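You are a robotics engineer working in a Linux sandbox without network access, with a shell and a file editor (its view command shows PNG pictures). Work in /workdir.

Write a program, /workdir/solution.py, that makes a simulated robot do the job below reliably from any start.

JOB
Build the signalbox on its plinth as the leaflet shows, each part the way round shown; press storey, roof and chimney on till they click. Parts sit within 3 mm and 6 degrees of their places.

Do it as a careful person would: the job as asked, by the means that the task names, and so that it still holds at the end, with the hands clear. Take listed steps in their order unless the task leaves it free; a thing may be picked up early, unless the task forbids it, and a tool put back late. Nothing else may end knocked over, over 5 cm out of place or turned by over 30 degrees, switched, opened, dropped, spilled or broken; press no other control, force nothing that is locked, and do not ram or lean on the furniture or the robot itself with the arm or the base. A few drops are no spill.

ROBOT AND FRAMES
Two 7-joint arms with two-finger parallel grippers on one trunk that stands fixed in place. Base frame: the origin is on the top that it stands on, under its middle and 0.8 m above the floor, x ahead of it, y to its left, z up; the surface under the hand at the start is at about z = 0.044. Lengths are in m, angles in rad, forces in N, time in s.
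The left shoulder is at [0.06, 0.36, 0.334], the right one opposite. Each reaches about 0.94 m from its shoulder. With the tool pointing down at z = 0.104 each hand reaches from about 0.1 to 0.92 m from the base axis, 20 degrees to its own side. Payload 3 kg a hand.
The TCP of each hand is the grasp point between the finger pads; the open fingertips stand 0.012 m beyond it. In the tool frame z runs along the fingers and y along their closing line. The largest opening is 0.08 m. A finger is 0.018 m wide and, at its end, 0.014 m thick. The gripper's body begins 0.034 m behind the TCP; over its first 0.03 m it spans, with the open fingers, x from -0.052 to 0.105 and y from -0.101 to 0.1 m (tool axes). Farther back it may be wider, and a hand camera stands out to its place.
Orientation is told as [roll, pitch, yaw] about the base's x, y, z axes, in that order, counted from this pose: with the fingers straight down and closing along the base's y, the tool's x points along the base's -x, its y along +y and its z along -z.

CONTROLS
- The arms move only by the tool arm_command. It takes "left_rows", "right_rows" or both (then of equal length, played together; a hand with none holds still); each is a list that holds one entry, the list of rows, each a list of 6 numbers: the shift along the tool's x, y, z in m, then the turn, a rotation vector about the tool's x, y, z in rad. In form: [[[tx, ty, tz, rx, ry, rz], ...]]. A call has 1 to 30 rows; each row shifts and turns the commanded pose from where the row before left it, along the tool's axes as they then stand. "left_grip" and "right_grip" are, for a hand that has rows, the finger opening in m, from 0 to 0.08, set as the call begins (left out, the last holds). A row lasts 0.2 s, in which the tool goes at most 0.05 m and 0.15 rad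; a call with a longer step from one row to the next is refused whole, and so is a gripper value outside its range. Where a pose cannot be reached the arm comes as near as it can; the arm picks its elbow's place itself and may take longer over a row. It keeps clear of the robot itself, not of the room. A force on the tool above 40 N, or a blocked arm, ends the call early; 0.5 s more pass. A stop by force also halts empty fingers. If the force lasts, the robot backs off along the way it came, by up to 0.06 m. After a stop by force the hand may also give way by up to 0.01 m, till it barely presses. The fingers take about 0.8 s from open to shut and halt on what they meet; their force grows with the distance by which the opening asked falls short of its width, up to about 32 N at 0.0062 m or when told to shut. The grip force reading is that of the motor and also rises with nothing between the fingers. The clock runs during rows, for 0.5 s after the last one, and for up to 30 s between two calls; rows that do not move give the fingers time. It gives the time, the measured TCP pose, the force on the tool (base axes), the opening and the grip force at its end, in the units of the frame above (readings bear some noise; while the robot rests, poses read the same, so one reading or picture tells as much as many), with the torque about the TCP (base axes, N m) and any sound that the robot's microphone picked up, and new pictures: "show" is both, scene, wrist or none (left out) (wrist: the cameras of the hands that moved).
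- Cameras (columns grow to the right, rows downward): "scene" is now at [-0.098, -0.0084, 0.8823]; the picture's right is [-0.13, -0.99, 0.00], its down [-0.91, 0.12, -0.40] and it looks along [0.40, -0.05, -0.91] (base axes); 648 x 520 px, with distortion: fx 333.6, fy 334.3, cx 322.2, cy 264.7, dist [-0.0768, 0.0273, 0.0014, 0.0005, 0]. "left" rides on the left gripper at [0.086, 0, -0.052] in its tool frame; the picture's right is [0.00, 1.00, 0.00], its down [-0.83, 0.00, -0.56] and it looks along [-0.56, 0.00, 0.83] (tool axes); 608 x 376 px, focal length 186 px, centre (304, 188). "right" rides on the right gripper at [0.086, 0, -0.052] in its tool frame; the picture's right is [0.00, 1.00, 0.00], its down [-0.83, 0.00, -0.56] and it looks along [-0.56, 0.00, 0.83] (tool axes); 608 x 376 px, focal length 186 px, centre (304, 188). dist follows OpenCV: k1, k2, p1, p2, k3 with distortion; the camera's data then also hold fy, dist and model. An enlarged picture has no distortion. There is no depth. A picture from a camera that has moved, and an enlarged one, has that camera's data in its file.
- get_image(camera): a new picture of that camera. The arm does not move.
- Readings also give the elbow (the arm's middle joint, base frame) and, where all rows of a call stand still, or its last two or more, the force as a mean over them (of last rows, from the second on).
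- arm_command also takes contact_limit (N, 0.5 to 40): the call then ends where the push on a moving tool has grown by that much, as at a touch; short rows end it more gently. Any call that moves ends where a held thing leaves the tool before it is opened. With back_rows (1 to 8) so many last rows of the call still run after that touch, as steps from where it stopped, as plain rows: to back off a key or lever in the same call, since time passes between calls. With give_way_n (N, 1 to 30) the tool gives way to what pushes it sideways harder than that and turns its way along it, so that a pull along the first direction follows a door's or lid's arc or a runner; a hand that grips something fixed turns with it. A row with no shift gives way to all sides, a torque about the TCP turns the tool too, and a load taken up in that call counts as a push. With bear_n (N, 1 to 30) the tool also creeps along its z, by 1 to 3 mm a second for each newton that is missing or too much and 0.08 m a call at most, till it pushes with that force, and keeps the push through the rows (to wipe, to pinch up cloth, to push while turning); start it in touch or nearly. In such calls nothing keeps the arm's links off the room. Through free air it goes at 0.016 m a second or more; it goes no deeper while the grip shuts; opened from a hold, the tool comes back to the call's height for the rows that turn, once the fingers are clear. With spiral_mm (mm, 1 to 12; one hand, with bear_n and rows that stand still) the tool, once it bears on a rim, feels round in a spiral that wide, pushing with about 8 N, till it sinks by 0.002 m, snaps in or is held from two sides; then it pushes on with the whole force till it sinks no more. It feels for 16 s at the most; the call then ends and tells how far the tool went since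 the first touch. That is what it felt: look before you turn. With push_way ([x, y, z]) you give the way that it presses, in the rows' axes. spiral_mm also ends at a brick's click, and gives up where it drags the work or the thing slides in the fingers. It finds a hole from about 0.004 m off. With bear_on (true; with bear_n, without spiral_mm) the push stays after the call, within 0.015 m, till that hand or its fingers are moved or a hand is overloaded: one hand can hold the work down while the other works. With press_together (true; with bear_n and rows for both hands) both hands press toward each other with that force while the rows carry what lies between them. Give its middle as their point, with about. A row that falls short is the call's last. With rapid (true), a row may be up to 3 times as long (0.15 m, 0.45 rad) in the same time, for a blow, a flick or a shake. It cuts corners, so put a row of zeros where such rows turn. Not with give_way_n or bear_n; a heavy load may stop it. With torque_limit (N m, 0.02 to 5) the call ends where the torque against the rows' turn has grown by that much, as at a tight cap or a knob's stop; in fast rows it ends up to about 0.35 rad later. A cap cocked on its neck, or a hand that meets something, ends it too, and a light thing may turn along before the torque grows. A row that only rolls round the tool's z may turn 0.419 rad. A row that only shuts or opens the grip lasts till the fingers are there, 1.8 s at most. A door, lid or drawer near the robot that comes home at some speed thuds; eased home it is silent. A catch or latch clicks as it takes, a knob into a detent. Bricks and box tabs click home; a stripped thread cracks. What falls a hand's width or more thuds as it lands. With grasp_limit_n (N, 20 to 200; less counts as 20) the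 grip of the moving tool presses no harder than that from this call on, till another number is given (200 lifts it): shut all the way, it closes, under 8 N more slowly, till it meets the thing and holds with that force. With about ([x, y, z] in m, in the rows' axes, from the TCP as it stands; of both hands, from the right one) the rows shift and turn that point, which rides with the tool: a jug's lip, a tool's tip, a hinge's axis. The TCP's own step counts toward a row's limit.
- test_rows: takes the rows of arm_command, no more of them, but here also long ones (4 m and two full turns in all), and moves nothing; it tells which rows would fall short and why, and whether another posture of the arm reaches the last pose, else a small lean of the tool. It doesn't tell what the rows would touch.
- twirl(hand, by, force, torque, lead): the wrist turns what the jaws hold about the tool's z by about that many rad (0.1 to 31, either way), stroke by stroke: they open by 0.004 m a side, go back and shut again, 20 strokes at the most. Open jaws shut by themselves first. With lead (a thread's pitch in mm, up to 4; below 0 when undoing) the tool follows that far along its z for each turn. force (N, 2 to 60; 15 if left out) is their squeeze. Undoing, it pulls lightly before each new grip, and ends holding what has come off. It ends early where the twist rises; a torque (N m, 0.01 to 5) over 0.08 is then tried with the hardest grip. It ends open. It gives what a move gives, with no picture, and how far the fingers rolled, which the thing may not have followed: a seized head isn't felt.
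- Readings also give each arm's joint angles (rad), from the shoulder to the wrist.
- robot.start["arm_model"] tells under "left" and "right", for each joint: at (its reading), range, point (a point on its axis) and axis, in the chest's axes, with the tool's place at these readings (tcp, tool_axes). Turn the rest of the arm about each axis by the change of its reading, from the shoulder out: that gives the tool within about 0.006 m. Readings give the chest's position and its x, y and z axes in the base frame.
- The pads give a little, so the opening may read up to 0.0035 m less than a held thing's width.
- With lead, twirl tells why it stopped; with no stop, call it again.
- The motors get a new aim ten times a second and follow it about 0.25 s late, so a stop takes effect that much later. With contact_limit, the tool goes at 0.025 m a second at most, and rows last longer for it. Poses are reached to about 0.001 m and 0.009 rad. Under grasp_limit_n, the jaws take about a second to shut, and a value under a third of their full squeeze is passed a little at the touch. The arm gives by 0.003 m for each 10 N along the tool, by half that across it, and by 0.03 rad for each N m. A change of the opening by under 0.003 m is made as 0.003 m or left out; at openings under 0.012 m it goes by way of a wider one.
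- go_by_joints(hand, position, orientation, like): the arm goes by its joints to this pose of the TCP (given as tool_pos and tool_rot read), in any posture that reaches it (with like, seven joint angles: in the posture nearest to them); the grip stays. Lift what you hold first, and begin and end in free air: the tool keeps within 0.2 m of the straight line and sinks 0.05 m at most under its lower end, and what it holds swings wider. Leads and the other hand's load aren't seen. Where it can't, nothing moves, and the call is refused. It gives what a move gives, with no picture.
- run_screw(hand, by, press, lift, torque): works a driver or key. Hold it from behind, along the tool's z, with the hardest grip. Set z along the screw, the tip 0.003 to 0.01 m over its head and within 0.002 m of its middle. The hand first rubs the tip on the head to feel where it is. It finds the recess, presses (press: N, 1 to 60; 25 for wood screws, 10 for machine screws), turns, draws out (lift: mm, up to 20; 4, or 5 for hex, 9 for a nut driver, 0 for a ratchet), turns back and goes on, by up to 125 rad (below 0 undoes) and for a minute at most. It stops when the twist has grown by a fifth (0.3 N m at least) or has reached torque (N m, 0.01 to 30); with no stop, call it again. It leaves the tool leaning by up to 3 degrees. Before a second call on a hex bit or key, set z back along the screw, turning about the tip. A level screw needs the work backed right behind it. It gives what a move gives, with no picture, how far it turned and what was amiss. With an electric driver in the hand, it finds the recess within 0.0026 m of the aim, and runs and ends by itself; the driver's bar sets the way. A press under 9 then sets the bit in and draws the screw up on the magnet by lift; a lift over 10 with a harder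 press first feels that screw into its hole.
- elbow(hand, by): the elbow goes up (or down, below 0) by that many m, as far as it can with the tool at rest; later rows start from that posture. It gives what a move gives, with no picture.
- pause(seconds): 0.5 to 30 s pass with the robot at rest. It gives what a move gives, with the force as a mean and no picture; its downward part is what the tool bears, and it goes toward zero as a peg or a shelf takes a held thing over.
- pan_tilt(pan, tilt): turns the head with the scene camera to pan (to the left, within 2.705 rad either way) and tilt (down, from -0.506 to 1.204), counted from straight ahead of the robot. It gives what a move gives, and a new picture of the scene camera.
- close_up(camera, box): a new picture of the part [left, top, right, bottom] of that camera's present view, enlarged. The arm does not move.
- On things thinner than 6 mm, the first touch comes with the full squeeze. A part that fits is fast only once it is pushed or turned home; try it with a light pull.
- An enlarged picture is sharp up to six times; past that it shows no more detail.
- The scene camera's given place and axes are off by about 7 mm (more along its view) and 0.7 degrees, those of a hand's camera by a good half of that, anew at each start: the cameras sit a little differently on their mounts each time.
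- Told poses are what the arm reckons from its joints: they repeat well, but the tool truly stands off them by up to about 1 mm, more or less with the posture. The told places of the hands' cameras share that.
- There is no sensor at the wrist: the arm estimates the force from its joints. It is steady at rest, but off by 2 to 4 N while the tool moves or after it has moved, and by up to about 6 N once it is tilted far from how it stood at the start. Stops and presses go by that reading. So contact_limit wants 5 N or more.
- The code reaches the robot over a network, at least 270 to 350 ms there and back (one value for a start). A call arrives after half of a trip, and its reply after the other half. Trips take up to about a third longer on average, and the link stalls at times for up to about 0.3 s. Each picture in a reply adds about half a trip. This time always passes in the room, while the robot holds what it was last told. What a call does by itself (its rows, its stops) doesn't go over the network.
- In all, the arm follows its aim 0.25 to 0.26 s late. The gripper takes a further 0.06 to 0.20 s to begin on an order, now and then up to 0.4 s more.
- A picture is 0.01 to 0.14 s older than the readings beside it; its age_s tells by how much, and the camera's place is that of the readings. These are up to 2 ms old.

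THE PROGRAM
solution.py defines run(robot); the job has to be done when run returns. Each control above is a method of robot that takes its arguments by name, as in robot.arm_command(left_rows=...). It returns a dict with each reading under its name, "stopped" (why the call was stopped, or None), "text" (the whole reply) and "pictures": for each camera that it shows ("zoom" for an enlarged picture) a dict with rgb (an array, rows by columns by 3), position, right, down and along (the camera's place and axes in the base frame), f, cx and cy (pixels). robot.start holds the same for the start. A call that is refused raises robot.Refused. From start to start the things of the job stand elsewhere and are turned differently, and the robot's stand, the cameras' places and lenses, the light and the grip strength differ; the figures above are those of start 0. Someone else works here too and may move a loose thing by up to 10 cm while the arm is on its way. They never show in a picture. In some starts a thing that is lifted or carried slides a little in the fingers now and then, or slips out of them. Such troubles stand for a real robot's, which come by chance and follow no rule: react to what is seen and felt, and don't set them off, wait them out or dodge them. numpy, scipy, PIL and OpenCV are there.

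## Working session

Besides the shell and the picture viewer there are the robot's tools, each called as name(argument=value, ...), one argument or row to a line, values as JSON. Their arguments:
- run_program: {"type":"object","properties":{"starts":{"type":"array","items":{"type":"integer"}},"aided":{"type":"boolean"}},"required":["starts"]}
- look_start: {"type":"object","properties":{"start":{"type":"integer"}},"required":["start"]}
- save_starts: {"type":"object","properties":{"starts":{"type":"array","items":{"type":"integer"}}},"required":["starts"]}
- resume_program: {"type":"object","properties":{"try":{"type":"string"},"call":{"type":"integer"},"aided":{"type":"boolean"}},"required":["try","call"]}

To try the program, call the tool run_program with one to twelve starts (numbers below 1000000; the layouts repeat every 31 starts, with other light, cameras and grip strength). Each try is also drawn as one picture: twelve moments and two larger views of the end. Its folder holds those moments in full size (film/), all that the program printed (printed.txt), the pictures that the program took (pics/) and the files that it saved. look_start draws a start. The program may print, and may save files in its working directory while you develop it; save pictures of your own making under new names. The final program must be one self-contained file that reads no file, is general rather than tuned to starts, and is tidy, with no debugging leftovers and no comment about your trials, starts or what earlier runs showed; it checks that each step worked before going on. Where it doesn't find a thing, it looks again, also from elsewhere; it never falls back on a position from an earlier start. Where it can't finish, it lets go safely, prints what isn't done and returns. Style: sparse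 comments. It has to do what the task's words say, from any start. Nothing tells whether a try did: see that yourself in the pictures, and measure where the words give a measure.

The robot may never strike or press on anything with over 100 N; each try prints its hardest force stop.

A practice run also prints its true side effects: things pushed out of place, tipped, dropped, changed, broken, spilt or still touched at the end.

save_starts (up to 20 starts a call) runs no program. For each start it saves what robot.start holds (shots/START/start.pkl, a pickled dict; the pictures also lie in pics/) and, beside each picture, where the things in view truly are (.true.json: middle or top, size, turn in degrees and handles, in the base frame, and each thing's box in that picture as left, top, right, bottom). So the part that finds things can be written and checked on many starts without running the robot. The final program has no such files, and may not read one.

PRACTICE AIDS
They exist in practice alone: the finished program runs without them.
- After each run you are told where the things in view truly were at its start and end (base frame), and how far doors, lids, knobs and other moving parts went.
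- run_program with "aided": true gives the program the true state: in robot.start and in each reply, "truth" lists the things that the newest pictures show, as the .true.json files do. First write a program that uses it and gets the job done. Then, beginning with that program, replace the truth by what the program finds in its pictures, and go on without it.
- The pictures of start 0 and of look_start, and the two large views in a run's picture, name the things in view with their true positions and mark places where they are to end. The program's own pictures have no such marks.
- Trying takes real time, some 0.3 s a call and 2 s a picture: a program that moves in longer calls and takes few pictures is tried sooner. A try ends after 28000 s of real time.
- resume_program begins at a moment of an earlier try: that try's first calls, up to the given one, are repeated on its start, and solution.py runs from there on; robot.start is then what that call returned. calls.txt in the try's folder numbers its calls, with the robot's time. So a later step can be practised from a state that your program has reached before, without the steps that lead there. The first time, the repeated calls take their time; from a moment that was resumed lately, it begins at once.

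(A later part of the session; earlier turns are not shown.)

```bash
cd /workdir; awk 'length($0)>120 && !/self\.note\(/ {print FILENAME":"FNR": "$0}' src/*.py; grep -n "note(" src/*.py | grep -v "^\S*\s*self.note(" 
```

```text
src/a_geom.py:201:         return self.unhidden(eye, self.points[part]) & np.where(self.smooth[part], facing_a != facing_b, facing_a | facing_b)
src/b_arm.py:178:         bend = (fore @ fore + upper @ upper - (to_shoulder ** 2).sum(1)) / (2 * np.sqrt((fore @ fore) * (upper @ upper)))
src/c_vision.py:72:         return cv2.resize(self.rgb.astype(np.float32), None, fx=0.5 ** level, fy=0.5 ** level, interpolation=cv2.INTER_AREA)
src/c_vision.py:159:             kind[:, :n] = (np.arctan2(dy - y[:, :n] * dz, dx - x[:, :n] * dz) * np.float32(8 / np.pi) + 8.5).astype(np.int32) & 7
src/c_vision.py:174:     out[..., :3, :3] = Rotation.from_rotvec(steps[..., 3:].reshape(-1, 3)).as_matrix().reshape(-1, copies, 3, 3) @ out[..., :3, :3]
src/c_vision.py:244:             pull = np.c_[across, -(across * local[:, :2]).sum(1) / local[:, 2]] * view.f / local[:, 2:] @ view.camera[:3, :3].T
src/c_vision.py:277:     return len(foot) > 2 and np.ptp(foot, axis=0).min() > 0.25 * corners[:, 2].max() and (foot.min(0) < 0.002).all() and (foot.max(0) > -0.002).all()
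src/c_vision.py:295:             hue, busy = (blur(np.maximum(view.evidence(1)[8 + k], 0) / np.float32(127), sigma)[v, u] for k in (part.colour, BUSY))
src/c_vision.py:299:                         for yaw in np.arange(0, 2 * np.pi / (part.turns if rest[2, 2] == 1 else 1), 0.009 / shape.radius)])
src/c_vision.py:322:             found = fit(part.shape, climb(part.shape, np.array([T] * 3), [view], tolerances, random, 200, 30)[0][0], [view])
src/c_vision.py:324:             self.rows.append((view.arm, view.told, inv(view.camera) @ seen, inv(inv(found.firmness) + wobble) * found.share ** 2))
src/c_vision.py:347:         steps = np.linalg.solve(sum(J.T @ W @ J for J, _, W in rows), sum(J.T @ W @ e for J, e, W in rows)).reshape(-1, 6)
src/d_motion.py:6: WAYS_OUT = unit(np.array([(0, 0, 1), (-1, 0, 1), (-1, 0, 0.2), (-0.5, 1, 1), (-0.5, -1, 1), (1, 0, 1.5), (0, 1, 0.3), (0, -1, 0.3)]))
src/d_motion.py:71:         return np.c_[free.min(1), (theirs.min(2) - shy[2:]).min(1), (np.minimum(own.min(2) - 0.018, feet.min(2)) - size[11:]).min(1)]
src/d_motion.py:102:         room = (self.link_margins(q, self.surroundings(scene), alone) - (0, 0 if alone else 0.012, 0)) / (0.03, 0.03 if alone else 0.06, 0.03)
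src/d_motion.py:147:         """Joint waypoints to goal: straight, else by way of places near the ends or passed before, else by a random search."""
src/d_motion.py:168:         for mine, theirs in sorted(itertools.product(*trees), key=lambda pair: self.mileage(pair[0] + pair[1][::-1]))[:250]:
src/d_motion.py:251:         """Go along a straight line of the joints: in short stretches where the robot might choose another way, and by rows
src/d_motion.py:329:         self.clicks += any(line.startswith('heard') and ('snap' in line or 'click' in line) for line in reply['text'].splitlines())
src/e_parts.py:33:     ring = [(np.array([(-36 + r * np.cos(a), 11 + r * np.sin(a), z) for r in (7.3, 9.7) for a in pair for z in (9, 14)]), STEEL)
src/e_parts.py:37:             + mirrored([block((45.7, 52.6), (18.65, 25.5), (9, 13), GREEN)]) + rim((-25, 37), (-18, 0), (9, 17.9), 2.5, BLACK))
src/e_parts.py:80:         return np.log(cv2.remap(view.rgb, view.project(points)[0].astype(np.float32), None, cv2.INTER_LINEAR) + np.float32(8))
src/e_parts.py:93:                 votes += vote * ramp(cv2.matchTemplate(details(front.mean(2)), sign, cv2.TM_CCOEFF_NORMED).max(), 0.48, 0.15)
src/e_parts.py:105:     return [gable(62.9, 1, SLATE), gable(63, 0, PLAIN), block((-52, 52), (-25, 25), (0, 5), PLAIN)] + rim((-39, -21), (-9, 9), (18, 34), 4.3, STEEL)
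src/e_parts.py:119:         pieces += [block((-11, 11), (y, back), (6.5, z - 0.8), GREEN), block((-11, 11), (y - 0.6, back), (z - 0.8, z), WOOD)]
src/e_parts.py:132:     def __init__(self, name, pieces, colour, turns, body, faces=(), seat=(0, 0, 0), yaw=0, depth=0, base='plinth', top=(0, 0, 0),
src/e_parts.py:155:         return np.prod([0.3 if np.abs(T - failed).max() < 0.3 else 0.7 for failed_kind, failed in self.setbacks if failed_kind == kind])
src/e_parts.py:166:         return T @ shift(*self.shape.centre) @ np.array([rot_x(np.pi), rot_y(np.pi), rot_z(np.pi)]) @ shift(*-self.shape.centre)
src/e_parts.py:185:     return Part('plinth', plinth_pieces(), CREAM, 1, posts + [((-73, 97), (-48, 48), (-10, 0)), ((59.6, 87.7), (-41, 31.2), (0, 4.5))])
src/e_parts.py:190:     return Part(name, pieces, BRICK, 2, [spans], [(1, spans, 1), (0, spans, 0.6), (2, spans, 0.3)], seat, yaw, 60, top=(0, 0, 60))
src/e_parts.py:201:     steps = [((-11, 11), (y, 33), (0, z)) for y, z in ((-33, 6.5), (-28.3, 20.8), (-17.9, 35.2), (-7.5, 49.6), (2.8, 64))]
src/e_parts.py:208:         Part('floor', floor_pieces(), GREEN, 1, [slab, slot, ((-45.6, 45.6), (-23, 23), (0, 5)), ((-46, -26), (1, 21), (9, 14))],
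src/e_parts.py:210:         Part('heater', heater_pieces(), BLACK, 16, [drum, ((-2, 2), (-2, 2), (22, 43.5))], [(1, ((-1, 1),) + drum[1:], 1), (2, ((-2, 2), (-2, 2), (0, 43.5)), 0.7)],
src/e_parts.py:212:         Part('lever frame', lever_pieces(), BLACK, 2, [frame, ((-24, 24), (-1.3, 1.3), (18, 38.3))], [(1, frame, 1), (0, frame, 0.5), (0, frame[:2] + ((11, 18),), 0.7)],
src/e_parts.py:214:         Part('storey', storey_pieces(), GREEN, 1, [storey], [(1, storey, 1)] + [(2, side, 0.7) for side in sides], (0, 0, 64), depth=4, base='floor', top=(0, 0, 56)),
src/e_parts.py:215:         Part('roof', roof_pieces(), SLATE, 1, [eaves, socket, ((-63, 63), (-35.6, 35.6), (5, 10.4)), ((-52, 52), (-25, 25), (0, 5))] + slopes,
src/e_parts.py:216:              [(1, socket, 1), (1, eaves, 0.7), (0, socket, 0.7)], (0, 0, 115.7), depth=4.5, base='storey', top=(0, 0, 23.4)),
src/e_parts.py:219:         Part('stairs', stairs_pieces(), GREEN, 1, steps, [(0, ((-11, 11), (-33, 33), (0, 64)), 1), (2, landing, 0.8)] + [(1, riser, 0.7) for riser in risers], (73.65, -4.9, 0), depth=4.5, top=(0, 20, 64), topples=TOPPLED[2:4]),
src/e_parts.py:221:     parts[-1].set_down = parts[-1].seat @ shift(y=0.033 - STAIRS_SLIDE) @ rot_x(-np.arctan(0.0045 / (0.0664 - STAIRS_SLIDE))) @ shift(y=-0.033)
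src/f_bench.py:10:     solid((122, 550), (-60, 110), (-10, 40)), solid((122, 550), (-25, 110), (40, 100)), solid((122, 550), (10, 110), (100, 255)),
src/f_bench.py:11:     solid((45, 900), (112, 215), (-24, 80)), solid((60, 900), (215, 600), (-24, 150)), solid((380, 650), (130, 330), (-24, 300)),
src/f_bench.py:16: PATCHES = [('left', 0.42, 0.25), ('left', 0.23, 0.25), ('left', 0.24, -0.02), ('right', 0.24, -0.1), ('right', 0.22, -0.33)]
src/f_bench.py:17: FAR_PATCHES = [('left', 0.55, 0.12), ('left', 0.28, 0.45), ('left', 0.08, 0.12), ('right', 0.08, -0.15), ('right', 0.25, -0.52)]
src/f_bench.py:117:         """Bring the camera to the sight of the target that adds most to those from the earlier camera poses, if there is one."""
src/f_bench.py:122:         worth = sight_worth(target, aims[:, :3, 3], np.vstack([blockers, arm.other.bulk()]), [eye[:3, 3] for eye in earlier])
src/f_bench.py:139:         while len(views) < count and self.move_to_see(arm, target, distances, slants, blockers, [view.camera for view in [*earlier, *views]]):
src/f_bench.py:175:                 if self.calibrate(self.look(self.left, self.plinth.outline(guess), 0.36, (20, 35, 50), 4, self.things()), guess):
src/f_bench.py:183:             seen.home, seen.hold = shift(*T[:2, 3], 0.024) @ rot_z(heading(T)), within((1e3, 1e3, 0.3), (0.03, 0.03, 100))
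src/f_bench.py:197:             views += self.look(arm, points + (0, 0, 0.02), 0.42, (5, 20, 32), 2, self.things(*self.parts)) if len(points) else []
src/f_bench.py:224:         self.racks = np.array([solid(np.multiply((-1, 1), wall.body[0, 12] / MM), (side * 2.5, side * 8), (0, 15), wall.pose)
src/f_bench.py:237:             poses, scores = climb(part.shape, np.vstack([[guess], part.lookalikes(guess), found]), shown, [0.003] * 3 + [0.0015] * 3, self.random, 300)
src/f_bench.py:279:                 points, views = around, self.look_at(targets, 0.38 - 0.03 * attempt, (5, 20, 32), 3 + attempt, self.things(*self.parts))
src/f_bench.py:315:         """The storey's shape is the same when it is turned round: look till its sign or its door tells which way it lies."""
src/f_bench.py:316:         foot = np.array([(x, y, 12) for x in range(-58, 59, 29) for y in (-31, -12, 12, 31) if abs(x) > 56 or abs(y) > 29]) * MM
src/g_grasp.py:29:         ticks = [[span.mean()] if k == axis else np.arange(span[0] + MM / 2, span[1], MM) for k, span in enumerate(spans)]
src/g_grasp.py:45:     free = (hand_room(grasps.tool, grasps.width + 0.001, part.body, False) > 0) & (hand_room(grasps.tool, None, part.body) > 0.004) & (grasps.merit > 0.1)
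src/g_grasp.py:90:         value[k] = np.clip((hand_room(tools[k] @ back, opened(widths[k], PICK_PLAY), boxes) - 0.003) / 0.007, 0, value[k])
src/g_grasp.py:129: WIDE_SLIPS = np.array([shift(x * MM, 0, z * MM) @ rot_y(a * DEG) for x in range(-24, 25, 3) for z in range(-9, 31, 3) for a in range(-120, 121, 6)])
src/h_plan.py:6: MEETINGS = np.array([shift(x, 0, z) @ rot_z(yaw) @ rot_x(tip) @ rot_y(roll) for x, z in ((0.25, 0.12), (0.26, 0.2), (0.28, 0.3))
src/h_plan.py:40:         """Poses at which the part may be let go, over its seat or out of the way, each with the fitness of the grasps there."""
src/h_plan.py:45:         return [(T, self.fitness(part, grasps, T, SEAT_PLAY, 0.0006, 0.003, arms) * (0.5 - 10 * height if height else 1))
src/h_plan.py:57:         rests = [rest for rest in UPRIGHT + TOPPLED if (rest is lying or rest is UPRIGHT[0]) and is_steady(part.shape, rest)]
src/h_plan.py:62:                 and not any(np.abs(part.copies(T) - former).max((1, 2)).min() < 0.15 and gap(T, former)[0] < 0.04 for former in part.stays)]
src/h_plan.py:87:         options += [('stage', T, part.patience * worth * self.fitness(part, grasps, T, SEAT_PLAY, 0.001, 0.007, [arm])) for T, worth in stages]
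src/h_plan.py:92:             postures = value > 1.5 * best.worth and self.way_in(arm, part, T, grasp, opened(width, SEAT_PLAY), self.overhead(part, T))
src/h_plan.py:107:                 taker = Pick(other, T, theirs, grasps.tool[k], opened(grasps.width[k], PICK_PLAY), grasps.tool[k], grasps.width[k])
src/h_plan.py:117:             poses = poses[((poses @ tool)[:, 2, 2] < 0.3) & (separation(carried(poses @ tool, hand_boxes(0.08)), scene) > 0.025)]
src/h_plan.py:118:         (mine, ease), (_, their_ease) = arm.reach(poses @ grasp, scene, True), arm.other.reach(poses @ taken, scene, True)
src/h_plan.py:145:         """The worth of each grasp for passing the part to the other hand, or for putting it down once or twice first."""
src/h_plan.py:157:             value = np.max([value] + [part.patience * worth * fitness for (_, worth), (_, fitness) in zip(part.stages, stages)], axis=0)
src/h_plan.py:196:                     choice, most = Pick(arm, T, postures[0], approach.tool[k], opening, grasps.tool[k], grasps.width[k], value[best]), worth
src/h_plan.py:211:             if not clear.any() or brink < 0 and point_distance(part.mass_centre()[None], board)[0, 0] > max(brink, -0.008) + 0.001:
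src/h_plan.py:224:                     grip = max(factor * (self.fitness(part, way, moved.pose, PICK_PLAY, 0.002, 0.009) * way.merit * onward[:, None]).max()
src/h_plan.py:227:                     brushing = 1 + 20 * np.linalg.norm(moved.middle() - part.middle() - travel) + gap(moved.pose, part.pose)[1]
src/h_plan.py:229:                     yield novelty * (np.sqrt(grip) + 0.3 * travel @ outward + 0.02) * (0.02 + room) / (0.15 + 0.005 * k) / brushing, travel
src/h_plan.py:256:                         postures = arm.reach_around(tools[k], [shift(*0.005 * side) @ tools[k] @ shift(z=-0.04), track[-1]], scene)
src/i_build.py:53:         found = fit(base.shape, base.pose, [view.behind(self.things(base))], (2.5, 1.5, 1, 0.6, 0.5), (base.pose, within(1.2, 0.2)))
src/i_build.py:60:         blockers = np.vstack([self.things(part), carried(T @ inv(part.pose), arm.bulk()[:len(PALM) + 6]) if arm.holds else NOTHING])
src/i_build.py:137:         if gap(goal, arm.tool)[1] > 0.25 or hand_room(goal[None], opened(np.array([arm.span]), SEAT_PLAY), self.scene(arm.holds))[0] < -0.001:
src/i_build.py:144:         arm.move(raised(goal, 0.004), step=0.005, contact_limit=9) or arm.move(raised(goal, -0.001), step=0.001, contact_limit=5)
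src/i_build.py:151:         if gap(part.pose, taker.pose)[1] > 0.6 or not side_by_side(inv(arm.hold), arm.span, taker.grasp[None], np.array([taker.width]))[0]:
src/i_build.py:191:                 arm.move(arm.aim, arm.aim, shift(*travel) @ arm.aim, step=0.0035, bear_n=6, push_way=(-arm.aim[2, :3]).tolist())
src/i_build.py:250:         value = self.fitness(part, ways, T, 0, 0.0005, 0.006) / [[[1 + 0.1 * np.abs(arm.q - PARKED).sum() ** -0.5]] for arm in self.arms]
src/i_build.py:254:             postures = value[side, turn, k] > 0 and self.way_in(arm, part, short @ part.copies(T)[turn], ways.tool[k], ways.width[k], 0)
src/i_build.py:272:         ways = pushes([shift(*part.top) @ rot_z(yaw) @ DOWN for yaw in ([0] if part.name == 'storey' else np.arange(4) * np.pi / 4)],
src/i_build.py:280:         ways = pushes([shift(0.005, -0.0283 + 0.00519 * k, 0.0136 + 0.0072 * k) @ rot_z(yaw * DEG) @ rot_x((54 + lean) * DEG)
src/i_build.py:325:             elif attempt < 2 and part.name == 'stairs' and abs(apply(inv(self.seat_of(part)), part.pose[:3, 3])[0]) < 0.003:
src/i_build.py:362:         """The first part that isn't in place. After a fall, what fell is sought, and what stands loosely on the floor is checked again."""
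src/f_bench.py:325:    def note(self, *words):
src/i_build.py:100:        part.name == 'storey' and self.note('way round', way_round(found.pose, views))
```

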